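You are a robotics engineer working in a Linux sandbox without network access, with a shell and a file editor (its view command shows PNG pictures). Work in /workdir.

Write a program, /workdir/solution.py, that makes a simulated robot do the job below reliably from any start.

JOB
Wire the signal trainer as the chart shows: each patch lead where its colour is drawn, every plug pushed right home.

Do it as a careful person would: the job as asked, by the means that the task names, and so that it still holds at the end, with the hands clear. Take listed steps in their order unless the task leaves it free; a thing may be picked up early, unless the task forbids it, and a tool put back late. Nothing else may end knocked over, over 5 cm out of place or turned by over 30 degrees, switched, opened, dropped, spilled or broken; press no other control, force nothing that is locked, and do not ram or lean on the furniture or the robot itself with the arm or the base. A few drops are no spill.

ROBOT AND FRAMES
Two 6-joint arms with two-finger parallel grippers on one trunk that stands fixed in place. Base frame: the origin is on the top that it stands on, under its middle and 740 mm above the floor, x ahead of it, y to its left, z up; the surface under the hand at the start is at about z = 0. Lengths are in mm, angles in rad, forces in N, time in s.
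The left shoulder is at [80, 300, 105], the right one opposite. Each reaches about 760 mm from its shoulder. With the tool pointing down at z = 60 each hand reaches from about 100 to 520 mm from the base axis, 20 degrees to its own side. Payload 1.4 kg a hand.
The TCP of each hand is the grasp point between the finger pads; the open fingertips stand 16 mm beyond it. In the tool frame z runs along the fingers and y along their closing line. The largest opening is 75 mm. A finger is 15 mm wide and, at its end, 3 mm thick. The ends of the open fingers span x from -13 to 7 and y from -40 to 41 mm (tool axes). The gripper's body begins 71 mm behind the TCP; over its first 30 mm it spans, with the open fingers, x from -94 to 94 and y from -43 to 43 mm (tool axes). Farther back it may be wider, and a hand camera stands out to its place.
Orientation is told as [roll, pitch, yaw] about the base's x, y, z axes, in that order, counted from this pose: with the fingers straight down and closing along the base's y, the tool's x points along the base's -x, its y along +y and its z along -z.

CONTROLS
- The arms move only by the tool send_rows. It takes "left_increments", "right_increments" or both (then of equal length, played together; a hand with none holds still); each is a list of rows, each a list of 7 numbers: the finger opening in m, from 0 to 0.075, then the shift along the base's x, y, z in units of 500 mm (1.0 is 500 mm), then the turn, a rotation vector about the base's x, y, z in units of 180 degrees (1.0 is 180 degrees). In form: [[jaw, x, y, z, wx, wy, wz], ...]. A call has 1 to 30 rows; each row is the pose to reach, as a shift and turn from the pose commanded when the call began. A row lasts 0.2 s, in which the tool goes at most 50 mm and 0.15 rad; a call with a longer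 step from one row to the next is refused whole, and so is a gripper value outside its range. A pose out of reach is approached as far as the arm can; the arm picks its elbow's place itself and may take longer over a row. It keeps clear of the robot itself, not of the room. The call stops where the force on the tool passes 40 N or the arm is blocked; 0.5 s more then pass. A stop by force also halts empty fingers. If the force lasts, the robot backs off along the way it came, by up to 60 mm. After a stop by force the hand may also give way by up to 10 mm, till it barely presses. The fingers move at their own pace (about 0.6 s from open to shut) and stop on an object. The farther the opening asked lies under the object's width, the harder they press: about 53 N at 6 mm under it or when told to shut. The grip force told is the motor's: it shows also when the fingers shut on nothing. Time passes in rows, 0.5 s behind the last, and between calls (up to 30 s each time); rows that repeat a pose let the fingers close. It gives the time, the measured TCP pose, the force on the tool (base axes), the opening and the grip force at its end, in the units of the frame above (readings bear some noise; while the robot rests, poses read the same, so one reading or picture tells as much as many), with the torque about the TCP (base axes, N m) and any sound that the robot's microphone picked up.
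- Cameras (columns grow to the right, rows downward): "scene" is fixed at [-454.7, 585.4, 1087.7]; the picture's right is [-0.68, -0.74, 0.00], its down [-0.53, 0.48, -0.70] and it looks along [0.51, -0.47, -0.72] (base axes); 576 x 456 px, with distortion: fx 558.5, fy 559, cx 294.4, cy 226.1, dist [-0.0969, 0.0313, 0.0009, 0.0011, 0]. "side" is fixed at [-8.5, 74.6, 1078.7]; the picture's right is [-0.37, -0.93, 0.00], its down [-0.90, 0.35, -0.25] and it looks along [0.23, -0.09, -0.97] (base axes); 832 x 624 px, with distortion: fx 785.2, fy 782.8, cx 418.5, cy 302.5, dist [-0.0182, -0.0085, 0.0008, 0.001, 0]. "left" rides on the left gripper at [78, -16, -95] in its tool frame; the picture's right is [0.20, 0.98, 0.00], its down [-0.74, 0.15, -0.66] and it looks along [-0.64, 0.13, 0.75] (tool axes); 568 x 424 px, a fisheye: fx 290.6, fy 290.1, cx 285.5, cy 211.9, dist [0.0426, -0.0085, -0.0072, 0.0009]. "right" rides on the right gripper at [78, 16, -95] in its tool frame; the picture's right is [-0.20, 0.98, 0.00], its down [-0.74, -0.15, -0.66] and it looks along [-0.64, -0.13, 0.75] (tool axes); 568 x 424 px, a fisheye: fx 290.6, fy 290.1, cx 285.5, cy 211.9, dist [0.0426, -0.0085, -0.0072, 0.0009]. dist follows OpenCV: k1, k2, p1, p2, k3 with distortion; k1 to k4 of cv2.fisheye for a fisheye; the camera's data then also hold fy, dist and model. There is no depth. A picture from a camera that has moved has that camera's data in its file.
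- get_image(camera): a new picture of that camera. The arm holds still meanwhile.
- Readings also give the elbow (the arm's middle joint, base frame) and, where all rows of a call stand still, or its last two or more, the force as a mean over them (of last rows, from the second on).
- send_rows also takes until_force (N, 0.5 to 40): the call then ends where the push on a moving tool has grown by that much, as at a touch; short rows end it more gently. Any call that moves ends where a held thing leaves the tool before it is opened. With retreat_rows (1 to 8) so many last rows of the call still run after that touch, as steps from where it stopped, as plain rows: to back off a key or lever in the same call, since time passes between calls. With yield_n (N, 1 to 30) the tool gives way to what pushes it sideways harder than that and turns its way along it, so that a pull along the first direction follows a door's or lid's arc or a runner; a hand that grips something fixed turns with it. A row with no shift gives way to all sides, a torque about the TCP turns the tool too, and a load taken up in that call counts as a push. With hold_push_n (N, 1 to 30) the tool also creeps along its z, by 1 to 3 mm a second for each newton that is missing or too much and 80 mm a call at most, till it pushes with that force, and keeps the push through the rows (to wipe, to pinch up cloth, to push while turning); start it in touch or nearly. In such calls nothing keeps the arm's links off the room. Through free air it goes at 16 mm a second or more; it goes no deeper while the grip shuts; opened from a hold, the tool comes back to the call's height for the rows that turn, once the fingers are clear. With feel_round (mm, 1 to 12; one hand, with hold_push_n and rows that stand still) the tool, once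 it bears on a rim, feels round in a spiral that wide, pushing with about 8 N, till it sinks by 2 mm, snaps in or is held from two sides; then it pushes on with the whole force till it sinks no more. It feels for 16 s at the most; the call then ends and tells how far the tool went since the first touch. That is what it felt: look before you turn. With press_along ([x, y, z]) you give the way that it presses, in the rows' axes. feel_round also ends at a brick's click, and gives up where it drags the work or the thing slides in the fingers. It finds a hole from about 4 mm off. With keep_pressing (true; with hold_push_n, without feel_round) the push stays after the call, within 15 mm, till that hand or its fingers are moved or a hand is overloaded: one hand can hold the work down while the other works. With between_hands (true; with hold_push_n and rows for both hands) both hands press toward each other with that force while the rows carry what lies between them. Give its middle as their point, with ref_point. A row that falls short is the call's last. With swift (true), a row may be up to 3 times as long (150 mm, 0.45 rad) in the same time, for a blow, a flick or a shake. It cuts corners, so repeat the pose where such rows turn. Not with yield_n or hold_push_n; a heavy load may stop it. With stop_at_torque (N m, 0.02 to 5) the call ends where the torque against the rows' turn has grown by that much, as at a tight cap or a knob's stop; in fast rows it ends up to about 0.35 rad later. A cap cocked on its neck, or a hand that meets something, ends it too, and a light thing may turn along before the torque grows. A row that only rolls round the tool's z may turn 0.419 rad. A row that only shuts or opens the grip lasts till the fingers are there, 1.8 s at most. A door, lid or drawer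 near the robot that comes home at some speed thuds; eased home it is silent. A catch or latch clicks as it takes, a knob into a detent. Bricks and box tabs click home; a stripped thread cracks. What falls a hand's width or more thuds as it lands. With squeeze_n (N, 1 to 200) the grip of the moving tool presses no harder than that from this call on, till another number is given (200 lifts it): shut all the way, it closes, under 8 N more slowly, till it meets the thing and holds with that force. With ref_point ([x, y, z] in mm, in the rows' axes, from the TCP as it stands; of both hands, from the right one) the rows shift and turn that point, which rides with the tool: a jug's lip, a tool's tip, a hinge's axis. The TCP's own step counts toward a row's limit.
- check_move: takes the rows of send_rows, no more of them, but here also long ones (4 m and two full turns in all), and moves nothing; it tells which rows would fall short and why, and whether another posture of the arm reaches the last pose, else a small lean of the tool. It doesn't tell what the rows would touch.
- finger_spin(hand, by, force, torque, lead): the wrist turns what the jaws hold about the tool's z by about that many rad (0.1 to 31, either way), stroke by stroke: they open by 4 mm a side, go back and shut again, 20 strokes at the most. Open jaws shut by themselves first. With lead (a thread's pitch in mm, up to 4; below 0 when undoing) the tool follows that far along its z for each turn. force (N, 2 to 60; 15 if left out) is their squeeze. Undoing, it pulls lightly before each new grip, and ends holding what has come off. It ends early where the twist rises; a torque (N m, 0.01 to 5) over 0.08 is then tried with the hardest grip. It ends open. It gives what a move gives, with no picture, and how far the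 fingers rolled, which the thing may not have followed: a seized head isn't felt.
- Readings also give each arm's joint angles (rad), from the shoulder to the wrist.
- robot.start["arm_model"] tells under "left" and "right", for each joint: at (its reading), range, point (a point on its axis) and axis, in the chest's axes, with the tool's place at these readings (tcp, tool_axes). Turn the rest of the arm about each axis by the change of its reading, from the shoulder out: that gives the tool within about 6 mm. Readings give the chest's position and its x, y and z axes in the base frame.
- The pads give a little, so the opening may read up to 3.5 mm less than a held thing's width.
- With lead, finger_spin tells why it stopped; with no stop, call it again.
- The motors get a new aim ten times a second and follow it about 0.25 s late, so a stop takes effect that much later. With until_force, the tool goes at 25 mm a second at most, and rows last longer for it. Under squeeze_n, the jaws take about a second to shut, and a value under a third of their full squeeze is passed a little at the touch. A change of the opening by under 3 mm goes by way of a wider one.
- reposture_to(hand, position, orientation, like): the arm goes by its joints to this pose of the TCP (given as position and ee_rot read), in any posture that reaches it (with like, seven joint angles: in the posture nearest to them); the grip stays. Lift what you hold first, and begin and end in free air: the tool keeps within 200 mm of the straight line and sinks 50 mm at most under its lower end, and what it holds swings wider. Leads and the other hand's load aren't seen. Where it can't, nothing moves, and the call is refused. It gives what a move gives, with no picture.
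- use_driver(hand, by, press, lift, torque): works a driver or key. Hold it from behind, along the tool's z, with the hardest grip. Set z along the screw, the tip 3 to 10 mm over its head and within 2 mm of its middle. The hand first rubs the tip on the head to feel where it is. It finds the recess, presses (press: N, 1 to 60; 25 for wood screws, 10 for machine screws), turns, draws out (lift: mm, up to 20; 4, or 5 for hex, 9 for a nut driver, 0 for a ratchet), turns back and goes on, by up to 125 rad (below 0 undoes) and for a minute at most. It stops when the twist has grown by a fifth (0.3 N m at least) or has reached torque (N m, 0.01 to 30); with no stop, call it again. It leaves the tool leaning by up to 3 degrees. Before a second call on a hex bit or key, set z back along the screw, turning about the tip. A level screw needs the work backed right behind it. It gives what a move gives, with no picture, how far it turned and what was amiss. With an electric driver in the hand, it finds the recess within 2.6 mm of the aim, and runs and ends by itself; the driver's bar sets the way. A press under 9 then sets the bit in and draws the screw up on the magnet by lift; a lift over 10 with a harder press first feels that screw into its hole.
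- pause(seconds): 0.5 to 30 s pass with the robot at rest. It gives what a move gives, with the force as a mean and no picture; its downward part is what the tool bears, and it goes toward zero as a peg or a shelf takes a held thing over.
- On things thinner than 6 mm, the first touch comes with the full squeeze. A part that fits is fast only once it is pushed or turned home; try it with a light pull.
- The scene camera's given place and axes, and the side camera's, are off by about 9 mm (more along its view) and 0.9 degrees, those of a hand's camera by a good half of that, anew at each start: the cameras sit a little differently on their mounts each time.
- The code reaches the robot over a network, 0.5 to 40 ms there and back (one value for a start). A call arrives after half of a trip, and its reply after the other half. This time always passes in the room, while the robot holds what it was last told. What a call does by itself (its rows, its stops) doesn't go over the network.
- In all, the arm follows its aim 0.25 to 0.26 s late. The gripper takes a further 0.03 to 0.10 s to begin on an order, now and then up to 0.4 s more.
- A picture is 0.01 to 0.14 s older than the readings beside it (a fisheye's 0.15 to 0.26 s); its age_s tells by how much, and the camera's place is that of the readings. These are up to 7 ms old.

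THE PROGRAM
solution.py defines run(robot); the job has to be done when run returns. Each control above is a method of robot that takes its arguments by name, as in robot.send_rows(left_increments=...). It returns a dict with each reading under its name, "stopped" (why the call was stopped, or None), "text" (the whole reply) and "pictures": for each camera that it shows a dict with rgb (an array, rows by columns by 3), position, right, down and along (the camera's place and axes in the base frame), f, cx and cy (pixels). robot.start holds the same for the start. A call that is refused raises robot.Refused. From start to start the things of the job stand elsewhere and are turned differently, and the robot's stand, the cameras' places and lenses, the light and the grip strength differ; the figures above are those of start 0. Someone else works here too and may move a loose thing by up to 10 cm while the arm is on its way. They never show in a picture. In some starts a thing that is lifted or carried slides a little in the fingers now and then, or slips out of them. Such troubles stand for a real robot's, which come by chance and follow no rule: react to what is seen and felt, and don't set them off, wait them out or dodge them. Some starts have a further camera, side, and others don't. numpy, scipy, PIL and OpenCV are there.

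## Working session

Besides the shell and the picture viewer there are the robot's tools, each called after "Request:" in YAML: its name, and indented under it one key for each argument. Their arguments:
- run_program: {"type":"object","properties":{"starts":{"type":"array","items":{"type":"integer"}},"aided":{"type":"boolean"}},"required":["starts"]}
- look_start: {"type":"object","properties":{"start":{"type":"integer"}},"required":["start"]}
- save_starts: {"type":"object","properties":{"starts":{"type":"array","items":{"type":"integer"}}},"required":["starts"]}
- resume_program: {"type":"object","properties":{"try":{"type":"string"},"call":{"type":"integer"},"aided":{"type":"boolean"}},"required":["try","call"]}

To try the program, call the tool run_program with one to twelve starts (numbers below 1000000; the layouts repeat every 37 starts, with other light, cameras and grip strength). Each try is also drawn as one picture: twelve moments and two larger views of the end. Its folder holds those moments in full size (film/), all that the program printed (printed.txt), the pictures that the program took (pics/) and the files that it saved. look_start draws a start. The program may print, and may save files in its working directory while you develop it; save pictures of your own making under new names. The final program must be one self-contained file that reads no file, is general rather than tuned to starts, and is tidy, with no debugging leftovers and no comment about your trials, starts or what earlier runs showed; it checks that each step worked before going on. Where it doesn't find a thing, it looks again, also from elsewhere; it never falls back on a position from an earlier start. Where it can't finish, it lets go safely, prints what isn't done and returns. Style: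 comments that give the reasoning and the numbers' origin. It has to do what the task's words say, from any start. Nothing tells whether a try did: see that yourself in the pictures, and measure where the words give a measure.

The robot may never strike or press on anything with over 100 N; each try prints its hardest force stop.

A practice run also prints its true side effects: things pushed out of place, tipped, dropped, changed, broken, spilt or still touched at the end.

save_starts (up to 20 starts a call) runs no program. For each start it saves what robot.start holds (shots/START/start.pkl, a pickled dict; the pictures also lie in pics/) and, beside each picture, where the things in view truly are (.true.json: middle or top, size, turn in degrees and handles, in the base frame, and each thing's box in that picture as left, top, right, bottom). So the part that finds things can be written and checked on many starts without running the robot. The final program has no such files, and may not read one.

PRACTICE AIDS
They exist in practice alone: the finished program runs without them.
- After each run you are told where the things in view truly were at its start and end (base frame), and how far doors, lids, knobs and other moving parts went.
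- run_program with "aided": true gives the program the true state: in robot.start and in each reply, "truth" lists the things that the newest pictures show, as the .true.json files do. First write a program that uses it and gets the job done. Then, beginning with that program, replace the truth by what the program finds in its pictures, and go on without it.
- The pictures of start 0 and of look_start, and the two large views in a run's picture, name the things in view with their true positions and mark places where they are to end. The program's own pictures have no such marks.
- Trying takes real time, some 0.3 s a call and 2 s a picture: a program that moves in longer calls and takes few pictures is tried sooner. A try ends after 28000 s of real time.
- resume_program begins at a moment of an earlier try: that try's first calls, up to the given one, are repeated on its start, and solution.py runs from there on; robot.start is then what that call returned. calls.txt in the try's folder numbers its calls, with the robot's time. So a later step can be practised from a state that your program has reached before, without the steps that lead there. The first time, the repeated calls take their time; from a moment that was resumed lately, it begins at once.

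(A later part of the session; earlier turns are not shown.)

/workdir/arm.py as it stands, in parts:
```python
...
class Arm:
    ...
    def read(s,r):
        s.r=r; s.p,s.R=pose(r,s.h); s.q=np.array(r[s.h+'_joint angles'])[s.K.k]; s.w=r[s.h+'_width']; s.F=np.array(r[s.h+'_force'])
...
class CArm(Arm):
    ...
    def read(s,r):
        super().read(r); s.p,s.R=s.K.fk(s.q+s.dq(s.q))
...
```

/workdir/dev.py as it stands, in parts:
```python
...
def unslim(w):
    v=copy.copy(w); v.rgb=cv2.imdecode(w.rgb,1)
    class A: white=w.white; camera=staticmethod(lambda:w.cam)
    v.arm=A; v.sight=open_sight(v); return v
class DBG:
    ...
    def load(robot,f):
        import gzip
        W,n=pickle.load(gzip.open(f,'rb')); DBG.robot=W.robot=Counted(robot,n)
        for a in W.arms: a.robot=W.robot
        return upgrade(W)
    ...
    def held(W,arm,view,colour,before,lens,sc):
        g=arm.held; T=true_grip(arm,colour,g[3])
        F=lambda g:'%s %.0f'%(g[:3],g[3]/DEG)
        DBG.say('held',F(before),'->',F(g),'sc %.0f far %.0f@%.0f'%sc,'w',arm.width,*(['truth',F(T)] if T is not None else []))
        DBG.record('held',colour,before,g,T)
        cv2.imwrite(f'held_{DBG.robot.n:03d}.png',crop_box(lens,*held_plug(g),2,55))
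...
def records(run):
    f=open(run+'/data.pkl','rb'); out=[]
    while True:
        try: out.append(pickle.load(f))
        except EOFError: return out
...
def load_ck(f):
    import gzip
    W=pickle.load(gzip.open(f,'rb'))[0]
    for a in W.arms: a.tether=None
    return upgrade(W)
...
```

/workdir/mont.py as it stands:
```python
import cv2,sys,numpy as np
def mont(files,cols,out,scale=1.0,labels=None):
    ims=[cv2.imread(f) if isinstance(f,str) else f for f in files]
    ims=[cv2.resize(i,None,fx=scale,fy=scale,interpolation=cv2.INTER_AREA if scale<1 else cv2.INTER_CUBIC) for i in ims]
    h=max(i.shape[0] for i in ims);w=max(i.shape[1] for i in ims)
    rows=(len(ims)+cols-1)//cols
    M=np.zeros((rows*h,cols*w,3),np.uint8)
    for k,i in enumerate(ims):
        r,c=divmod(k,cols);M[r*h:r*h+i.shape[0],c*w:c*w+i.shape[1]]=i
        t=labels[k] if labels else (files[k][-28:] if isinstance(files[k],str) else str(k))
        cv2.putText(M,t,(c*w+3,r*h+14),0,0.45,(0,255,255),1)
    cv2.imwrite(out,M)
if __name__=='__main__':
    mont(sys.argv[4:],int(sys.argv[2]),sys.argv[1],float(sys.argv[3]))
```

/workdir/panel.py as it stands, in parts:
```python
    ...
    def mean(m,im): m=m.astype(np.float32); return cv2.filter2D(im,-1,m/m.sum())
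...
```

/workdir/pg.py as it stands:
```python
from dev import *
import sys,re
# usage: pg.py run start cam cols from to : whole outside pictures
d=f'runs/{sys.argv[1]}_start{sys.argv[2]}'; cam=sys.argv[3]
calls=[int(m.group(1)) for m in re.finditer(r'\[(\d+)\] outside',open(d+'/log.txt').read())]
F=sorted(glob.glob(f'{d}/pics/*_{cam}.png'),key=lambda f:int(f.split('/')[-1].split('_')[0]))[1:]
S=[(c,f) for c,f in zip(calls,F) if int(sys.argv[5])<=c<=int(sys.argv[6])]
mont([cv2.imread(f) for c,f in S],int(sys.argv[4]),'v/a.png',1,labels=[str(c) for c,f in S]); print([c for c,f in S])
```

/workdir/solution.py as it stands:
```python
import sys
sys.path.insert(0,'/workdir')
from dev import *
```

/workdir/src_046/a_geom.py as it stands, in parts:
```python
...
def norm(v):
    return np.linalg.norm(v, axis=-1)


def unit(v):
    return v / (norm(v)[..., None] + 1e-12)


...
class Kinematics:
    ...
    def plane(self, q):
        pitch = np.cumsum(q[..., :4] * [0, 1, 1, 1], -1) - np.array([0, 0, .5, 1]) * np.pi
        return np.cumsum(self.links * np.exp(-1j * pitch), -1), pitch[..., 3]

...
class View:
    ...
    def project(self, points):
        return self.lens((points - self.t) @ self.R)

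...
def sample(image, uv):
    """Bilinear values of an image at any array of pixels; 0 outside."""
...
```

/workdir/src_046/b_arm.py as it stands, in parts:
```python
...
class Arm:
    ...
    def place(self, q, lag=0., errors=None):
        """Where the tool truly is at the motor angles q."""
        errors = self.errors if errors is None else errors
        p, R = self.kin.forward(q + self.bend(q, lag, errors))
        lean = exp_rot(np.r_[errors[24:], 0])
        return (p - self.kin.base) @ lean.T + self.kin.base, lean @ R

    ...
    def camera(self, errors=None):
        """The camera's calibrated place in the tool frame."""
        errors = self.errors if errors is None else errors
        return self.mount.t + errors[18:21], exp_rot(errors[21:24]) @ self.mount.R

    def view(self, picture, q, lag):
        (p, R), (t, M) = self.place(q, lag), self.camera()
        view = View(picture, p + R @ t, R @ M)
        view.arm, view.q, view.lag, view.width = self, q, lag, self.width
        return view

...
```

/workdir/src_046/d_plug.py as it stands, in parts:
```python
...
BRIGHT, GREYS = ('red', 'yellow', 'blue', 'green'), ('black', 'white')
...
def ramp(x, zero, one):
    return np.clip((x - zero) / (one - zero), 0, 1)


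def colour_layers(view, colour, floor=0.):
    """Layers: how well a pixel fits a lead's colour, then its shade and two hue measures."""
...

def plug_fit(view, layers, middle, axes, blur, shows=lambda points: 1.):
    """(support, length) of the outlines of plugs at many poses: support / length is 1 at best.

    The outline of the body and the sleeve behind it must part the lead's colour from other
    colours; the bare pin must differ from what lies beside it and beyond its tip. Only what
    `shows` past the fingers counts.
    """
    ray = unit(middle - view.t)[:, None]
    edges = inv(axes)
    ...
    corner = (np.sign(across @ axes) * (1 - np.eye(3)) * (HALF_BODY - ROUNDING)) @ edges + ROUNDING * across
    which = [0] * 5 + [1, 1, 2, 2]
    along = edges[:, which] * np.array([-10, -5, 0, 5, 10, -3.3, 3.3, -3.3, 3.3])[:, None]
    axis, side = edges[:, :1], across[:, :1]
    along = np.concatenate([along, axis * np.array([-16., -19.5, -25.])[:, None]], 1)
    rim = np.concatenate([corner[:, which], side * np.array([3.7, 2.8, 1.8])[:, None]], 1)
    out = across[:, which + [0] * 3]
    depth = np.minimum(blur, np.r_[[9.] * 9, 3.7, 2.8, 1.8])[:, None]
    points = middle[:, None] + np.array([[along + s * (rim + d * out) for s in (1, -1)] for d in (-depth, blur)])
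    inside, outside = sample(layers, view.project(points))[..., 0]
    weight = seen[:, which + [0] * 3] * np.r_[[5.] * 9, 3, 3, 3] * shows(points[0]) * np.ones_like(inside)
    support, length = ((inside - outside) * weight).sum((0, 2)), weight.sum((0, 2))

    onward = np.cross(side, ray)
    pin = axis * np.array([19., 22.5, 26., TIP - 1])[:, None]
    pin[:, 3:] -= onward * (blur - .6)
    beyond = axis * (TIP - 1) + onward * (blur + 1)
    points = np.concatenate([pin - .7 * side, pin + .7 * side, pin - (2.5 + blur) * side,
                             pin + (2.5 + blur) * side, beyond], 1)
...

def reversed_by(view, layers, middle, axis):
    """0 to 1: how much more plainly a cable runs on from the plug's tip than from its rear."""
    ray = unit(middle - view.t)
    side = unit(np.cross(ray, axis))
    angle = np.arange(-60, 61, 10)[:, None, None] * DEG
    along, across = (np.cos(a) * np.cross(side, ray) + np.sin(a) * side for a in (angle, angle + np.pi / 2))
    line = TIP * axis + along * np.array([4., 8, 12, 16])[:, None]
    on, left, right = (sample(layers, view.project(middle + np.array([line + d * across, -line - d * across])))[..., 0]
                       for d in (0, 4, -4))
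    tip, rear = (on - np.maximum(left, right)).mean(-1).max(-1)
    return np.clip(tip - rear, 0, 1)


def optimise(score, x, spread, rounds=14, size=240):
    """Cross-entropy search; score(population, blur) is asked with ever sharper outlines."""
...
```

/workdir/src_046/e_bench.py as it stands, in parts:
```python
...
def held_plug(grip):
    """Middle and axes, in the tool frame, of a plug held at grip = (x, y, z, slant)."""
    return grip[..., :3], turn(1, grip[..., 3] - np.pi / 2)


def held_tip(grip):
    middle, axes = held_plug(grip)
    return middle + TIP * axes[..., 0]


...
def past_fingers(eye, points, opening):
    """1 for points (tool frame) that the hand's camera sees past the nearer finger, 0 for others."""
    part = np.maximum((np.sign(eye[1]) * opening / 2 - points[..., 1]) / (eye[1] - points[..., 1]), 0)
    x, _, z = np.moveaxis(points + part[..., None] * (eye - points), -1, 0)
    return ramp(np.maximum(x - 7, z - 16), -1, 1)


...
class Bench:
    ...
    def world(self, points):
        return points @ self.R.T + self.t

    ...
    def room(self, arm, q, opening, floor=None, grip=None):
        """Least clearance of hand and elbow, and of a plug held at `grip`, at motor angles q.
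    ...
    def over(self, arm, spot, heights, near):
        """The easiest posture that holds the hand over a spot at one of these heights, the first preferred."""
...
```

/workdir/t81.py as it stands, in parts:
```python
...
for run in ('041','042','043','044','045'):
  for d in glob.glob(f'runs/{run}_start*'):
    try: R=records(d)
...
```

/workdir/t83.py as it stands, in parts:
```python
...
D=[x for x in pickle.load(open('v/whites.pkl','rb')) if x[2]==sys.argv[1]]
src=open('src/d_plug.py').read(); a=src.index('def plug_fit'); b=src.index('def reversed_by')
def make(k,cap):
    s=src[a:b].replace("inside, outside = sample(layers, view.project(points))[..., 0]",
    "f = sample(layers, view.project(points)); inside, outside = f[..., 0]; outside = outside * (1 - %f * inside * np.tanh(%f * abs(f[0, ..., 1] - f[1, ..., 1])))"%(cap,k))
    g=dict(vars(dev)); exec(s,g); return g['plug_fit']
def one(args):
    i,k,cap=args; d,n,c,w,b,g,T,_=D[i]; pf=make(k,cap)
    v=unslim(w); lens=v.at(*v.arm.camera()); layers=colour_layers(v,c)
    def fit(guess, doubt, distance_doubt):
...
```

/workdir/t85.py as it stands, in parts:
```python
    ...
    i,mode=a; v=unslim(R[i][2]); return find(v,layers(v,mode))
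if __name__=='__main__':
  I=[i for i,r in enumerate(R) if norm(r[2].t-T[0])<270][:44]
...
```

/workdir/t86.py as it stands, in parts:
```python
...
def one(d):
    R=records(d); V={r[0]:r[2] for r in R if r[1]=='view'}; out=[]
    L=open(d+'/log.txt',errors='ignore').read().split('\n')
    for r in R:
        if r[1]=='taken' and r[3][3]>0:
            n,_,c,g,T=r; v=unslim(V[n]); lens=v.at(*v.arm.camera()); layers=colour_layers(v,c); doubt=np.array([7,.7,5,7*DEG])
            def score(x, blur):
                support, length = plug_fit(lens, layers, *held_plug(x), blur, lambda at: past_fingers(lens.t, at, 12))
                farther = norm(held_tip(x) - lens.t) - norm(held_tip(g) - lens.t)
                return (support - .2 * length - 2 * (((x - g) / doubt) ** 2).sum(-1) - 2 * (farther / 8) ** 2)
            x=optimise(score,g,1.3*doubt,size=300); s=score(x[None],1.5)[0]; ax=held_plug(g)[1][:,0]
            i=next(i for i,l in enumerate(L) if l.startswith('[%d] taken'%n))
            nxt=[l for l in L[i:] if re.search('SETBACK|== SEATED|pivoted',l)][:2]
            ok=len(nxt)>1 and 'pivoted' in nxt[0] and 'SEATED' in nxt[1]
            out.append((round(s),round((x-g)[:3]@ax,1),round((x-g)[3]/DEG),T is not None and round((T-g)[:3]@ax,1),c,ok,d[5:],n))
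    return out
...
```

```bash
cd /workdir && sed -n '/^class Kinematics/,$p' src/a_geom.py; grep -a -n "^107[3-7]\|^152[5-9]" runs/046_start78/calls.txt | cut -c1-260; ls runs/046_start78 | grep -v "png\|ck_"
```

```text
class Kinematics:
    """Closed-form model of an arm: a yaw joint, three parallel pitch joints, two wrist joints."""
    USED = [0, 1, 3, 4, 5, 6]           # the third of the seven listed joints is fixed

    def __init__(self, start, hand):
        model, chest = start['arm_model'][hand], np.array(start['chest position'])
        at, self.range, points, axes = (np.array(model[k], float)[self.USED]
                                        for k in ('at', 'range', 'point', 'axis'))
        self.range[0] = np.sort(self.range[0] * np.sign(axes[0, 2]))    # the left yaw reads mirrored
        self.range[2, 0] = max(self.range[2, 0], .6)                    # a nearly stretched arm is limp
        # Turn the model to the posture with the upper arm upright and the tool straight down.
        chain = np.vstack([points, model['tcp']]) + chest
        change = np.array([0, 0, 1, 1, 1, 0]) * np.pi / 2 - at
        for i in range(5, -1, -1):
            chain[i + 1:] = (chain[i + 1:] - chain[i]) @ exp_rot(unit(axes[i]) * change[i]).T + chain[i]
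        self.base = chain[0] * [1, 1, 0]
        wrist = vec(chain[5, 0], self.base[1], chain[4, 2])
        self.wrist = DOWN @ (wrist - chain[6])
        # Links in the arm's plane, as complex numbers (outward + i * up).
        self.links = np.diff(np.vstack([self.base, chain[1:4], wrist]) @ [1, 0, 1j])

    def plane(self, q):
        pitch = np.cumsum(q[..., :4] * [0, 1, 1, 1], -1) - np.array([0, 0, .5, 1]) * np.pi
        return np.cumsum(self.links * np.exp(-1j * pitch), -1), pitch[..., 3]

    def joints(self, q):
        """Places of shoulder, elbow, wrist pitch joint and wrist centre."""
        c = self.plane(q)[0]
        return self.base + c.real[..., None] * heading(q[..., :1]) + c.imag[..., None] * UP

    def forward(self, q):
        R = (turn(2, q[..., 0]) @ turn(1, self.plane(q)[1]) @ turn(0, np.pi / 2 - q[..., 4])
             @ turn(2, -q[..., 5]) @ DOWN)
        return self.joints(q)[..., 3, :] - R @ self.wrist, R

    def inverse(self, p, R):
        w = p + R @ self.wrist - self.base
        yaw = bearing(w)
        M = turn(2, -yaw) @ R @ DOWN
        pitch = np.arctan2(M[..., 0, 2], M[..., 2, 2])
        shoulder, upper, fore, last = self.links
        c = np.hypot(w[..., 0], w[..., 1]) + 1j * w[..., 2] - shoulder - last * np.exp(-1j * pitch)
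        bend = np.arccos(np.clip((abs(c) ** 2 - abs(upper) ** 2 - abs(fore) ** 2)
                                 / (2 * abs(upper * fore)), -1, 1))
        lean = np.angle((abs(upper) + abs(fore) * np.exp(-1j * bend)) * upper / c)
        elbow = bend + np.angle(fore / upper) + np.pi / 2
        return vec(yaw, lean, elbow, pitch + np.pi - lean - elbow,
                   np.pi / 2 + np.arcsin(np.clip(M[..., 1, 2], -1, 1)),
                   -np.arctan2(M[..., 1, 0], M[..., 1, 1]))

    def margin(self, q):
        """Distance (rad) to the nearest joint limit."""
        return np.minimum(q - self.range[:, 0], self.range[:, 1] - q).min(-1)

    def limited(self, q):
        return np.clip(q, self.range[:, 0] + .03, self.range[:, 1] - .03)

    def jacobian(self, q, point):
        """Motion (m/rad) of a point of the tool for each joint."""
        p, R = self.forward(q + 1e-4 * np.eye(7, 6))
        moved = p + R @ point
        return (moved[:6] - moved[6]).T * 10

    def gravity(self, q):
        """Rough weight torques (N m), from lumped masses (kg) along a light arm."""
        def energy(q):
            z = self.plane(q)[0].imag
            p, R = self.forward(q)
            return (z @ [.75, 1.25, .95, .4] + .7 * (p + R @ [-40, 0, -110])[..., 2]) * 9.81e-3
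        e = energy(q[..., None, :] + 1e-4 * np.eye(7, 6))
        return (e[..., 6:] - e[..., :6]) / 1e-4


class View:
    """A picture with its lens and its place; the columns of R are right, down and along."""

    def __init__(self, picture, t=None, R=None):
        self.picture, self.rgb = picture, picture['rgb']
        self.t = np.array(picture['position'], float) if t is None else t
        self.R = R if R is not None else Rotation.from_matrix(
            np.array([picture[k] for k in ('right', 'down', 'along')]).T).as_matrix()
        self.focal = np.array([picture['f'], picture.get('fy', picture['f'])])
        self.centre = np.array([picture['cx'], picture['cy']])
        self.dist = np.array(picture.get('dist', np.zeros(5)), float)
        self.fisheye = picture.get('model') == 'fisheye'

    def at(self, t, R):
        view = copy.copy(self)
        view.t, view.R = t, R
        return view

    def within(self, t, R):
        """The same view, told in the frame that stands at (t, R)."""
        return self.at(R.T @ (self.t - t), R.T @ self.R)

    def lens(self, c):
        """Pixels of points in camera axes; points far outside the lens's field land off the picture."""
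        x, y, z = c[..., 0], c[..., 1], c[..., 2]
        r = np.hypot(x, y) + 1e-9
        angle = np.arctan2(r, z)
        if self.fisheye:
            gain = angle * np.polyval(np.r_[self.dist[3::-1], 1], angle * angle) / r
            flat = np.where((angle < 1.25)[..., None], c[..., :2] * gain[..., None], 9)
        else:
            k1, k2, p1, p2, k3 = self.dist
            x, y = x / np.maximum(z, 1), y / np.maximum(z, 1)
            r2 = x * x + y * y
            gain = 1 + r2 * (k1 + r2 * (k2 + r2 * k3))
            flat = np.where((angle < .85)[..., None],
                            vec(x * gain + 2 * p1 * x * y + p2 * (r2 + 2 * x * x),
                                y * gain + 2 * p2 * x * y + p1 * (r2 + 2 * y * y)), 9)
        return flat * self.focal + self.centre

    def project(self, points):
        return self.lens((points - self.t) @ self.R)

    def ray(self, uv):
        flat = (np.asarray(uv, float) - self.centre) / self.focal
        if self.fisheye:
            angle = r = norm(flat)
            for _ in range(8):
                angle = r / np.polyval(np.r_[self.dist[3::-1], 1], np.minimum(angle, 1.25) ** 2)
            c = np.concatenate([unit(flat) * np.sin(angle)[..., None], np.cos(angle)[..., None]], -1)
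        else:
            flat = cv2.undistortPoints(flat.reshape(-1, 1, 2), np.eye(3), self.dist).reshape(flat.shape)
            c = unit(vec(flat[..., 0], flat[..., 1], 1))
        return c @ self.R.T

    def on_plane(self, uv, z):
        ray = self.ray(uv)
        return self.t + ray * (z - self.t[2]) / ray[..., 2:]


def sample(image, uv):
    """Bilinear values of an image at any array of pixels; 0 outside."""
    flat = uv.reshape(-1, 2).astype(np.float32)
    n = len(flat)
    flat = np.pad(flat, ((0, -n % 1024), (0, 0))).reshape(-1, 1024, 2)
    values = cv2.remap(image, flat, None, cv2.INTER_LINEAR)
    return values.reshape((-1,) + image.shape[2:])[:n].reshape(uv.shape[:-1] + image.shape[2:])


def grid(x0, x1, y0, y1, step, z=0.):
    return vec(np.arange(x0, x1, step)[:, None], np.arange(y0, y1, step), z)
1073:1073 1625.8 s get_image
1074:1074 1627.4 s send_rows
1075:1075 1628.9 s send_rows
1076:1076 1629.8 s send_rows
1077:1077 1629.8 s get_image
1525:1525 2284.2 s send_rows
1526:1526 2284.2 s get_image
1527:1527 2284.3 s get_image
1528:1528 2286.1 s send_rows
1529:1529 2286.1 s get_image
calls.txt
data.pkl
film
log.txt
pics
printed.txt
solution.py
```

```bash
cd /workdir && python3 pg.py 046 78 scene 3 1510 1540
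```

```text
[1517, 1522, 1527, 1530, 1533]
```

View /workdir/v/a.png

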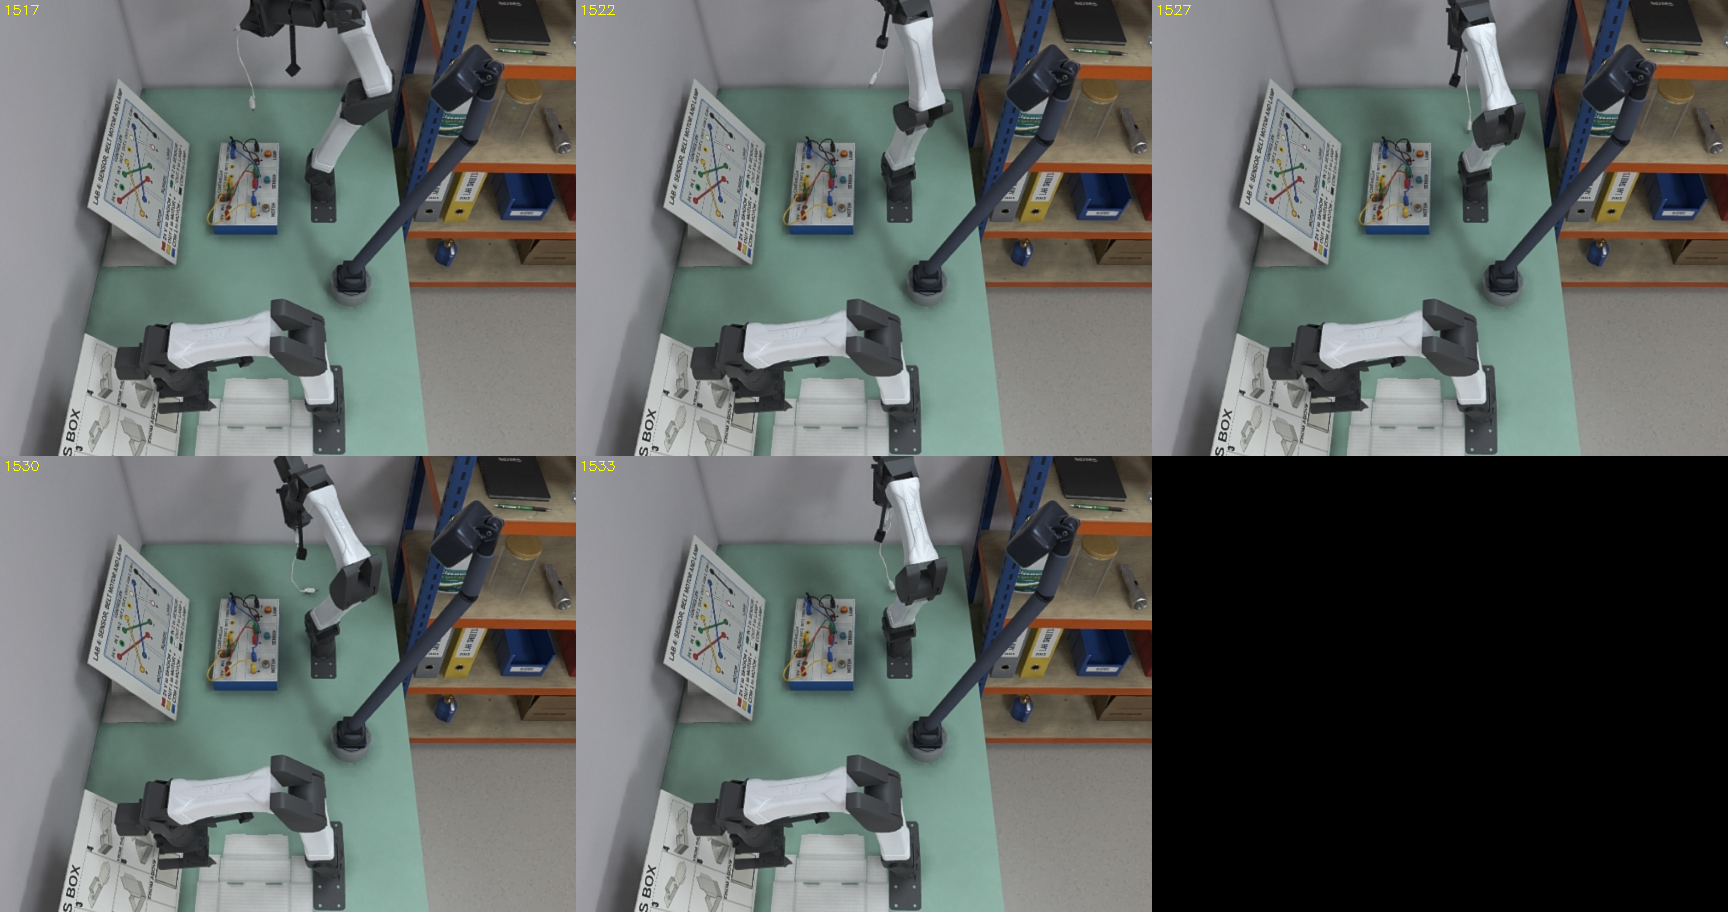

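```bash
cd /workdir && cat > t90.py <<'E'
from dev import *
np.set_printoptions(precision=2)
W=load_ck(sorted(glob.glob('runs/046_start78/ck_*.pkl'),key=lambda f:int(f.split('_')[-1][:-4]))[-1]); b=W.bench; arm=W.workers[-1]; K=arm.kin
print(K.range.T,K.links,K.wrist,K.base)
q0=np.array([-132.9,-43.9,138.9,131.8,175.8,19.5])/100
spot=b.world(vec(-209.3,-213.6,0)); mouth=b.world(SOCKETS[12])
q1=b.over(arm,(spot+mouth)/2,(230,200),q0)
for q in np.linspace(q0,q1,7): print(q,K.plane(q)[0].real.round(),K.plane(q)[0].imag.round(),b.room(arm,q,12).round(),arm.place(q)[0].round())
print()
qa=b.over(arm,mouth,(500,470,440),np.array([0,0,1.5,1.2,1.57,0])); qb=np.array([-121.3,-26.9,73.3,131.3,194.5,12.2])/100
for q in np.linspace(qa,qb,7): print(q,K.plane(q)[0].real.round(),K.plane(q)[0].imag.round(),b.room(arm,q,12).round(),arm.place(q)[0].round())
E
python3 t90.py; grep -a "hang \|lead is caught\|SNAG" runs/04[456]*/log.txt | grep -a -B2 -A1 "caught" | cut -c6-200 | head -40
```

```text
[[-2.58 -1.54  0.6  -1.54  0.03 -2.06]
 [ 3.02  2.06  3.05  1.54  3.11  2.06]] [ 20.  +105.j    -0.02+264.05j 244.99 +60.j    -0.02 -74.02j] [ -44.02    0.04 -166.26] [  60. -300.    0.]
[-1.33 -0.44  1.39  1.32  1.76  0.2 ] [ 20. -92.  72. 129.] [105. 344. 535. 488.] 105.0 [  92. -513.  334.]
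[-1.27 -0.46  1.46  1.31  1.74  0.18] [ 20. -97.  77. 132.] [105. 342. 525. 474.] 99.0 [ 107. -506.  317.]
[-1.2  -0.48  1.53  1.31  1.72  0.17] [  20. -101.   82.  134.] [105. 340. 513. 461.] 93.0 [ 120. -497.  300.]
[-1.14 -0.5   1.6   1.3   1.7   0.15] [  20. -106.   86.  136.] [105. 337. 501. 447.] 86.0 [ 133. -487.  282.]
[-1.07 -0.52  1.67  1.29  1.68  0.14] [  20. -110.   90.  137.] [105. 335. 489. 432.] 78.0 [ 144. -475.  265.]
[-1.01 -0.53  1.74  1.29  1.66  0.12] [  20. -114.   93.  137.] [105. 332. 476. 417.] 70.0 [ 153. -462.  247.]
[-0.95 -0.55  1.81  1.28  1.64  0.11] [  20. -119.   96.  138.] [105. 330. 463. 402.] 61.0 [ 161. -449.  230.]

[-0.08 -0.31  0.67  1.42  2.02  0.15] [ 20. -61. -32.  41.] [105. 356. 607. 592.] 100.0 [ 231. -379.  500.]
[-0.27 -0.3   0.68  1.4   2.01  0.14] [ 20. -59. -25.  47.] [105. 357. 607. 592.] 103.0 [ 221. -409.  500.]
[-0.46 -0.3   0.69  1.38  2.    0.14] [ 20. -57. -19.  53.] [105. 357. 607. 592.] 106.0 [ 204. -439.  499.]
[-0.65 -0.29  0.7   1.37  1.98  0.13] [ 20. -56. -13.  60.] [105. 358. 607. 591.] 109.0 [ 182. -466.  499.]
[-0.83 -0.28  0.71  1.35  1.97  0.13] [ 20. -54.  -7.  66.] [105. 359. 606. 591.] 112.0 [ 155. -490.  498.]
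[-1.02 -0.28  0.72  1.33  1.96  0.13] [ 20. -52.  -0.  72.] [105. 359. 606. 591.] 115.0 [ 123. -510.  498.]
[-1.21 -0.27  0.73  1.31  1.95  0.12] [ 20. -50.   6.  78.] [105. 360. 605. 590.] 119.0 [  87. -523.  497.]
044_start58/log.txt:[1189] hang [-227.   -56.5    0. ] [-225.2  -68.1  502.8] [160.4 -21.8  62.8 151.4 214.    4.2]
044_start58/log.txt:[1193] == SNAG 2 3 stopped in row 2 (right hand): the arm was blocked; the commanded pose is now the measured one [ 83. 127. 216.  11.  85.  -7.] tcp [-225.  -32.  445.] F [-2
044_start58/log.txt:[1196] SETBACK the lead is caught
044_start58/log.txt:[1485] == SNAG 1 2 stopped in row 6 (right hand): the arm was blocked (upper arm on something outside); the commanded pose is now the measured one [50. 75.  3. 14. 13.  2.] tc

045_start38/log.txt:[913] hang [-156.3  -66.7   26. ] [-151.3  -62.8  228. ] [ 77.5 -22.6 164.  120.1 168.3  19.3]
045_start41/log.txt:[964] == SNAG 2 3  [ 47.  22.  17. -10.  64.   5.] tcp [ -82. -214.  496.] F [ 4.6 -0.2  5.5]
045_start41/log.txt:[967] SETBACK the lead is caught
045_start41/log.txt:[1282] == SNAG 4 5 out of reach [208.  99.  97.  13.  49. 108.] tcp [-171. -132.  164.] F [ 4.7 -1.9 -7.1]

046_start78/log.txt:[775] hang [ -51.7 -201.5   25.1] [ -53.3 -200.4  232.1] [-87.7 -21.6 160.5 116.6 142.1 -29.1]
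046_start78/log.txt:[1076] == SNAG 2 3  [56. 11. 14. -9. 61.  8.] tcp [-149. -184.  498.] F [ 2.8  2.7 -4.3]
046_start78/log.txt:[1079] SETBACK the lead is caught
046_start78/log.txt:[1520] hang [-209.3 -213.6    0. ] [-213.3 -218.   496.7] [-121.3  -26.9   73.3  131.3  194.5   12.2]
046_start78/log.txt:[1525] hang [-209.3 -213.6    0. ] [-208.3 -208.4  334.1] [-132.9  -43.9  138.9  131.8  175.8   19.5]
046_start78/log.txt:[1528] == SNAG 2 2 stopped in row 4 (right hand): the force on the tool passed its limit at 46 N (the readings are from after the stop); the commanded pose is now the measured
046_start78/log.txt:[1531] SETBACK the lead is caught
```

```bash
cd /workdir && cat > t91.py <<'E'
from dev import *
# all held views of white/black plugs, with the kind of moment and the HOME grip that followed
D=[]
for run in ('043','044','045','046'):
  for d in sorted(glob.glob(f'runs/{run}_start*')):
    try: R=records(d)
    except Exception: continue
    L=open(d+'/log.txt',errors='ignore').read()
    V={r[0]:r[2] for r in R if r[1]=='view'}; H=[]
    for r in R:
        if r[1]=='taken': H=[]
        if r[1]=='held' and r[2] in GREYS:
            kind='pivot' if '[%d] pivoted'%(r[0]-1) in L else 'take' if '[%d] taken'%(r[0]-1) in L else 'hover' if '[%d] hover'%(r[0]-1) in L else 'again'
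            D.append(dict(run=d[5:].replace('_start',':'),n=r[0],c=r[2],v=V[r[0]],before=r[3],fit=r[4],truth=r[5],kind=kind,home=None)); H.append(D[-1])
        if r[1]=='home':
            for h in H: h['home']=r[3]; h['left']=len(H)-1-H.index(h) if 0 else sum(o['n']>h['n'] for o in H)
            H=[]
pickle.dump(D,open('v/held.pkl','wb')); print(collections.Counter((x['c'],x['kind'],x['home'] is not None) for x in D))
E
python3 t91.py; python3 t83.py black 2>&1 | head -3
```

```text
Counter({('black', 'pivot', True): 80, ('black', 'hover', True): 77, ('white', 'again', False): 70, ('white', 'hover', True): 69, ('white', 'pivot', True): 66, ('black', 'again', True): 51, ('white', 'again', True): 49, ('white', 'pivot', False): 41, ('white', 'hover', False): 24, ('white', 'take', True): 16, ('black', 'take', True): 13, ('black', 'again', False): 8, ('white', 'take', False): 6, ('black', 'pivot', False): 3, ('black', 'hover', False): 2})
0 0
   prior score pct [19.  30.8 42.7] err before [1.1 1.6 2.2] after [1.1 1.4 1.8 2.1] >2mm 0.06  by thr [(5, '0.06'), (15, '0.04'), (22, '0.06'), (30, '0.08'), (40, '0.15')]
   rand score pct [14.2 26.2 39.8] err before [1.8 3.2 4.2] after [1.2 1.7 2.6 3.9] >2mm 0.2  by thr [(5, '0.20'), (15, '0.23'), (22, '0.25'), (30, '0.30'), (40, '0.42')]
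```

```bash
cd /workdir && cat > t92.py <<'E'
from dev import *
import dev,sys
from multiprocessing import Pool
cv2.setNumThreads(1)
ALL=pickle.load(open('v/held.pkl','rb'))
src=open('src/d_plug.py').read(); a=src.index('def plug_fit'); b=src.index('def reversed_by')
def make(P):
    s=src[a:b]
    if P:
        s=s.replace("for d in (-depth, blur)])","for d in (-depth, blur, -np.minimum(depth + P['deep'], np.r_[[9.] * 9, 3.7, 2.8, 1.8][:, None]))])")
        s=s.replace("    inside, outside = sample(layers, view.project(points))[..., 0]\n",
"""    f = sample(layers, view.project(points))
    dif = lambda a, b: np.tanh(P['k'] * norm((a - b)[..., 1:] * [1, P['h'], P['h']]))
    gate = f[0, ..., 0]
    inside, outside = gate * dif(f[0], f[1]), P['t'] * dif(f[0], f[2]) + P['g'] * (1 - gate)
""")
    g=dict(vars(dev)); g['P']=P; exec(s,g); return g['plug_fit']
def lay(v,c,P):
    L=colour_layers(v,c)
    if P:
        sh=L[...,1]*.4; top=np.percentile(sh[v.sight>0],90)
        L[...,0]=ramp(norm(L[...,2:]),P.get('hue',1.4),P.get('hue',1.4)*.5)*ramp(sh-top,-1.5,-1.0)
    return L
def fit(x0,P,start,doubt=np.array([2,.6,2,4*DEG]),dd=2.,cache={}):
    v=unslim(x0['v']); lens=v.at(*v.arm.camera()); layers=lay(v,x0['c'],P); pf=make(P)
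    def score(x, blur):
        support, length = pf(lens, layers, *held_plug(x), blur, lambda at: past_fingers(lens.t, at, 12))
        farther = norm(held_tip(x) - lens.t) - norm(held_tip(start) - lens.t)
        return (support - .2 * length - 2 * (((x - start) / doubt) ** 2).sum(-1) - 2 * (farther / dd) ** 2)
    grip = optimise(score, start, 1.3 * doubt, size=300)
    return score(grip[None], 1.5)[0], grip, lens
def err(x,T,lens):
    ray=unit(held_tip(T)-lens.t); d=held_tip(x)-held_tip(T); return norm(d-ray*(d@ray))
D=[x for x in ALL if x['c']=='white' and x['home'] is not None and x['kind'] in('hover','again') and x['left']==0]
def one(args):
    i,P=args; x0=D[i]; T=x0['home']; rng=np.random.default_rng(i); out=[]
    for j in range(3):
        start=x0['before'] if j==0 else T+rng.standard_normal(4)*[2,.3,2,4*DEG]
        s,x,lens=fit(x0,P,start,np.array([3,.6,3,6*DEG]) if j else np.array([2,.6,2,4*DEG]))
        out.append((s,err(start,T,lens),err(x,T,lens)))
    return out
if __name__=='__main__':
  with Pool(2) as Q:
    for P in eval(sys.argv[1]):
        r=np.array(Q.map(one,[(i,P) for i in range(len(D))])); print(P,len(D))
        for nm,q in(('prior',r[:,0]),('rand',r[:,1:].reshape(-1,3))):
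            print('  ',nm,'score',np.percentile(q[:,0],[10,50,90]),'before',np.percentile(q[:,1],[50,75,90]),'after',np.percentile(q[:,2],[50,75,90,97]),'>2.2mm',(q[:,2]>2.2).mean().round(2))
E
time python3 t92.py "[None,dict(k=2,h=1,deep=2,t=.5,g=.5),dict(k=4,h=.5,deep=2,t=.5,g=.5),dict(k=2,h=1,deep=2,t=1,g=.5),dict(k=4,h=.5,deep=3,t=1,g=.5),dict(k=3,h=1,deep=2,t=0,g=.5)]"
```

```text
None 71
   prior score [-12.1  10.2  31.8] before [1.1 1.5 2.8] after [1.1 1.9 3.  4.3] >2.2mm 0.2
   rand score [-11.9   7.3  29.6] before [1.7 3.2 4.3] after [1.3 2.3 4.4 7.6] >2.2mm 0.29
{'k': 2, 'h': 1, 'deep': 2, 't': 0.5, 'g': 0.5} 71
   prior score [-6.5 30.  45.6] before [1.1 1.5 2.8] after [1.2 1.7 3.2 6. ] >2.2mm 0.15
   rand score [-0.5 26.6 41.2] before [1.7 3.2 4.3] after [1.2 2.7 4.4 7.8] >2.2mm 0.3
{'k': 4, 'h': 0.5, 'deep': 2, 't': 0.5, 'g': 0.5} 71
   prior score [-7.1 28.4 43.3] before [1.1 1.5 2.8] after [1.2 1.7 3.1 6. ] >2.2mm 0.17
   rand score [-3.8 25.6 40.1] before [1.7 3.2 4.3] after [1.3 2.5 5.7 7.8] >2.2mm 0.29
{'k': 2, 'h': 1, 'deep': 2, 't': 1, 'g': 0.5} 71
   prior score [-22.5  12.5  28.8] before [1.1 1.5 2.8] after [1.3 1.9 3.7 6.2] >2.2mm 0.18
   rand score [-20.4   7.8  22.6] before [1.7 3.2 4.3] after [1.4 3.1 5.1 9. ] >2.2mm 0.32
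{'k': 4, 'h': 0.5, 'deep': 3, 't': 1, 'g': 0.5} 71
   prior score [-33.8   1.2  16.9] before [1.1 1.5 2.8] after [1.3 1.9 3.1 6.1] >2.2mm 0.15
   rand score [-29.3  -1.6  14.8] before [1.7 3.2 4.3] after [1.4 3.1 6.3 8.9] >2.2mm 0.32
{'k': 3, 'h': 1, 'deep': 2, 't': 0, 'g': 0.5} 71
   prior score [11.4 51.3 68.7] before [1.1 1.5 2.8] after [1.1 1.6 2.8 5.1] >2.2mm 0.14
   rand score [20.3 49.2 66.1] before [1.7 3.2 4.3] after [1.1 2.3 5.  8.7] >2.2mm 0.26
real	1m13.585s
user	2m14.183s
sys	0m7.771s
```

```bash
cd /workdir; wc -l src/*.py; cat build.py; cat ed1.py; cat dev.py | head -150
```

```text
   226 src/a_geom.py
   183 src/b_arm.py
   177 src/c_panel.py
   239 src/d_plug.py
   387 src/e_bench.py
    85 src/f_chart.py
   310 src/g_setup.py
   938 src/h_job.py
  2545 total
import glob,sys
def source(): return ''.join(open(f).read() for f in sorted(glob.glob('/workdir/src/*.py')))
if __name__=='__main__': open('/workdir/solution.py','w').write(source())
def edit(f,*pairs):
    s=open('src/'+f).read()
    for p in pairs:
        if len(p)==2:
            assert s.count(p[0])==1,(f,s.count(p[0]),p[0][:70]); s=s.replace(*p)
        else:
            assert s.count(p[0])==1,(f,s.count(p[0]),p[0][:70]); a=s.index(p[0]); b=s.index(p[1],a) if p[1] else len(s); s=s[:a]+p[2]+s[b:]
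    open('src/'+f,'w').write(s)
import glob,pickle,os,json,time
for _f in sorted(glob.glob('/workdir/src/*.py')): exec(compile(open(_f).read(),_f,'exec'))
np.set_printoptions(precision=1,suppress=True,linewidth=170)
from mont import mont
class Fake:
    def __init__(s,start): s.start=start
def draw_box(im,view,m,A,k=1,o=(0,0),col=(255,0,255)):
    P=lambda p:tuple(np.round(((view.project(m+A@np.array(p,float))-o+.5)*k-.5)*16).astype(int).tolist())
    for a in(-1,1):
        for b in(-1,1):
            for p,q in(((-13,6*a,6*b),(13,6*a,6*b)),((13*a,-6,6*b),(13*a,6,6*b)),((13*a,6*b,-6),(13*a,6*b,6))): cv2.line(im,P(p),P(q),col,1,cv2.LINE_AA,4)
    cv2.circle(im,P((TIP,0,0)),24,col,-1,cv2.LINE_AA,4)
def crop(view,uv,k=3,r=45):
    o=np.round(uv).astype(int)-r; im=cv2.warpAffine(view.rgb,np.array([[1.,0,-o[0]],[0,1,-o[1]]]),(2*r,2*r)); return cv2.resize(im,None,fx=k,fy=k,interpolation=cv2.INTER_CUBIC),o
def crop_box(view,m,A,k=3,r=45):
    im,o=crop(view,view.project(m+A[:,0]*6),k,r); draw_box(im,view,m,A,k,o); return im[...,::-1]
class Counted:
    """counts calls so that checkpoints can be resumed"""
    def __init__(s,robot,n=0): s._r=robot; s.n=n; s.start=robot.start; s.Refused=robot.Refused; s.truth=None; s.t=0
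    def __getattr__(s,k):
        f=getattr(s._r,k)
        def g(**kw):
            s.n+=1; t0=time.time(); r=f(**kw); DBG.spent[int(k=='get_image')]+=time.time()-t0
            if 'truth' in r and r['truth']: s.truth=r['truth']
            s.t=r.get('time',s.t)
            if r.get('stopped'): DBG.say('   STOP',r['stopped'][:80])
            for key in r:
                if 'sound' in key or 'heard' in key or 'reach' in key: DBG.say('   ',key,str(r[key])[:90])
            return r
        return g
def slim(v):
    w=copy.copy(v); w.picture=None; w.hand=v.arm.hand; w.white=v.arm.white; w.cam=v.arm.camera(); w.arm=None; w.sight=None; w.rgb=cv2.imencode('.png',v.rgb)[1]; return w
def unslim(w):
    v=copy.copy(w); v.rgb=cv2.imdecode(w.rgb,1)
    class A: white=w.white; camera=staticmethod(lambda:w.cam)
    v.arm=A; v.sight=open_sight(v); return v
class DBG:
    robot=None; read=[]; gauge={}; spent=np.zeros(2); t0=time.time()
    @staticmethod
    def begin(robot): DBG.robot=Counted(robot); return DBG.robot
    @staticmethod
    def say(*a):
        if DBG.robot: print(f'[{DBG.robot.n}]',*[round(float(x),2) if isinstance(x,(float,np.floating)) else x for x in a],file=open('log.txt','a'),flush=True)
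    @staticmethod
    def record(*a):
        if DBG.robot: pickle.dump((DBG.robot.n,)+a,open('data.pkl','ab'))
    @staticmethod
    def look(W,v):
        v.call=DBG.robot.n; v.truth=DBG.robot.truth; DBG.record('view',slim(v),W.bench.t,W.bench.yaw,W.bench.chart,dict(W.bench.seated))
    @staticmethod
    def check(W,tag):
        if W.robot.t>CAP or open('log.txt').read().count('] BUG')>2 or W.robot.t>600 and not W.bench.seated: DBG.say('== CAP',len(W.bench.seated)); raise Cap()
        r=W.robot; W.robot=None; keep=W.recent; W.recent=collections.deque(maxlen=10)
        for a in W.arms: a.robot=None
        import gzip
        pickle.dump((W,r.n),gzip.open(f'ck_{r.n}.pkl','wb',1)); DBG.say('CHECKPOINT',tag,'t',r.t,'wall',time.time()-DBG.t0,'moves,pics',DBG.spent,'cpu',time.process_time()); W.robot=r; W.recent=keep
        for a in W.arms: a.robot=r
    @staticmethod
    def load(robot,f):
        import gzip
        W,n=pickle.load(gzip.open(f,'rb')); DBG.robot=W.robot=Counted(robot,n)
        for a in W.arms: a.robot=W.robot
        return upgrade(W)
    @staticmethod
    def plug(colour,near):
        T=[t for t in DBG.robot.truth or [] if t['name']==colour+' banana plug']
        if T: t=min(T,key=lambda t:norm(near-t['centre'])); return np.array(t['centre']),t['tilt'],t['yaw']
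    @staticmethod
    def plugs(W,view,colour,found):
        if not DBG.robot or view.t is None: return
        fresh=getattr(view,'call',-1)==DBG.robot.n
        if fresh: DBG.say('plugs',colour,*[show(W,f) for f in found if f[0]>.35])
        for i,(q,x,sure,*_) in enumerate(found):
            q=[q]
            if fresh and q[0]>.4: cv2.imwrite(f'close_{DBG.robot.n:03d}_{i}.png',crop_box(view,x[:3],plug_axes(x),2,55))
            t=DBG.plug(colour,x[:3]) if fresh and q[0]>.75 else None
            if t and norm(t[0]-x[:3])<30: DBG.gauge[view.arm.hand]=(x[:3]+4.5*plug_axes(x)[:,0]-t[0])*[1,1,0]
    @staticmethod
    def snap(W,arm):
        arm.send([arm.q+arm.lag],touching=True,hold=0) if 0 else None
        v=W.look(arm); DBG.say('snap')
    @staticmethod
    def box(view,pose,tag):
        if DBG.robot: cv2.imwrite(f'{tag}_{DBG.robot.n:03d}.png',crop_box(view,pose[:3],plug_axes(pose),2,55))
    @staticmethod
    def outside(W):
        for k in ('side','scene'):
            if k in W.robot.start['pictures']: W.robot.get_image(camera=k)
        DBG.say('outside')
    @staticmethod
    def trial(W):
        if int(W.bench.t[1])%2: return
        def show():
            arm=W.active; arm.jaw=SHUT; W.look_at(arm,W.bench.world(vec(-40,50,TOP)),(250,280),185,tilts=(-15,0,15)); DBG.say('trial view')
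        show(); W.attempt('yellow',W.wring,'yellow'); show()
    shots=0
    @staticmethod
    def snag(W,arm,left,legs):
        DBG.say('== SNAG',left,legs,arm.stopped or '',((abs(arm.aim-arm.q)-PLAY)*1e3).round(),'tcp',W.bench.local(arm.pose[0]).round(),'F',arm.force)
        if DBG.shots<8: DBG.shots+=1; DBG.outside(W)
    @staticmethod
    def setback(W,e):
        if not isinstance(e,Setback): DBG.say('BUG',traceback.format_exc()[-900:])
        DBG.say('SETBACK',e); DBG.outside(W)
    @staticmethod
    def stuck(W,arm,mouth):
        v=W.look(arm); t=DBG.plug(W.colour,mouth); DBG.say('STUCK',t and (t[0][2],t[1]))
        cv2.imwrite(f'stuck_{DBG.robot.n:03d}.png',crop(v,v.project(mouth+8*UP),2,60)[0][...,::-1])
    @staticmethod
    def grip(W,arm):
        v=W.look(arm); T=true_grip(arm,W.colour,arm.held[3]); F=lambda g:'%s %.0f'%(g[:3],g[3]/DEG)
        DBG.say('taken',F(arm.held),*(['truth',F(T)] if T is not None else [])); DBG.record('taken',W.colour,arm.held,T)
    @staticmethod
    def held(W,arm,view,colour,before,lens,sc):
        g=arm.held; T=true_grip(arm,colour,g[3])
        F=lambda g:'%s %.0f'%(g[:3],g[3]/DEG)
        DBG.say('held',F(before),'->',F(g),'sc %.0f far %.0f@%.0f'%sc,'w',arm.width,*(['truth',F(T)] if T is not None else []))
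        DBG.record('held',colour,before,g,T)
        cv2.imwrite(f'held_{DBG.robot.n:03d}.png',crop_box(lens,*held_plug(g),2,55))
    @staticmethod
    def sight(W,view,loc,socket,mouth):
        arm=view.arm; t,M=arm.camera(); R=loc.R@M.T; p=loc.t-R@t; tip=p+R@(PAD if arm.held is None else held_tip(arm.held))
        DBG.say('sight',socket,'tip-hole',tip-SOCKETS[socket],'mouth-kin',mouth-W.bench.world(SOCKETS[socket]))
    @staticmethod
    def home(W,arm,colour,socket):
        if not DBG.robot.truth: return
        v=W.look(arm); loc=W.print.register(v.within(W.bench.t,W.bench.R))
        if loc is None: DBG.say('home: no print'); return
        t,M=arm.camera(); R=loc.R@M.T; p=loc.t-R@t; u=-UP@R; m=(SOCKETS[socket]+13*UP-p)@R; g=np.r_[m,np.arctan2(u[0],u[2])]
        DBG.say('HOME grip',m,round(g[3]/DEG),'side',round(u[1]/DEG),'tip err',held_tip(arm.held)-m-TIP*u)
        DBG.record('home',colour,g)
        cv2.imwrite(f'home_{DBG.robot.n:03d}.png',crop_box(v.at(t,M),*held_plug(g),2,55))
def true_grip(arm,colour,near=0.):
    p,R=arm.pose; t=DBG.plug(colour,p); G=DBG.gauge.get(arm.hand)
    if t is None or G is None or norm(t[0]+G-p)>50: return None
    s=np.arange(-120,120,.25)*DEG; u=vec(np.sin(s),0,np.cos(s))@R.T; e=abs(np.degrees(np.arccos(-u[:,2]))-t[1])+.02*abs(s-near)/DEG
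    i=e.argmin(); m=(t[0]+G-4.5*u[i]-p)@R
    return np.r_[m,s[i]]
def records(run):
    f=open(run+'/data.pkl','rb'); out=[]
    while True:
        try: out.append(pickle.load(f))
        except EOFError: return out
def show(W,f):
    q,x,sure,*_=f; return 'q%.2f%s %s %.0f'%(q,'!'*bool(sure),W.bench.local(x[:3]).round().astype(int),wrap(x[3]-W.bench.yaw)/DEG)+(' d%.0f r%.0f'%tuple(x[4:]/DEG) if abs(x[4:]).max()>.08 else '')
def load_ck(f):
    import gzip
    W=pickle.load(gzip.open(f,'rb'))[0]
    for a in W.arms: a.tether=None
    return upgrade(W)
```

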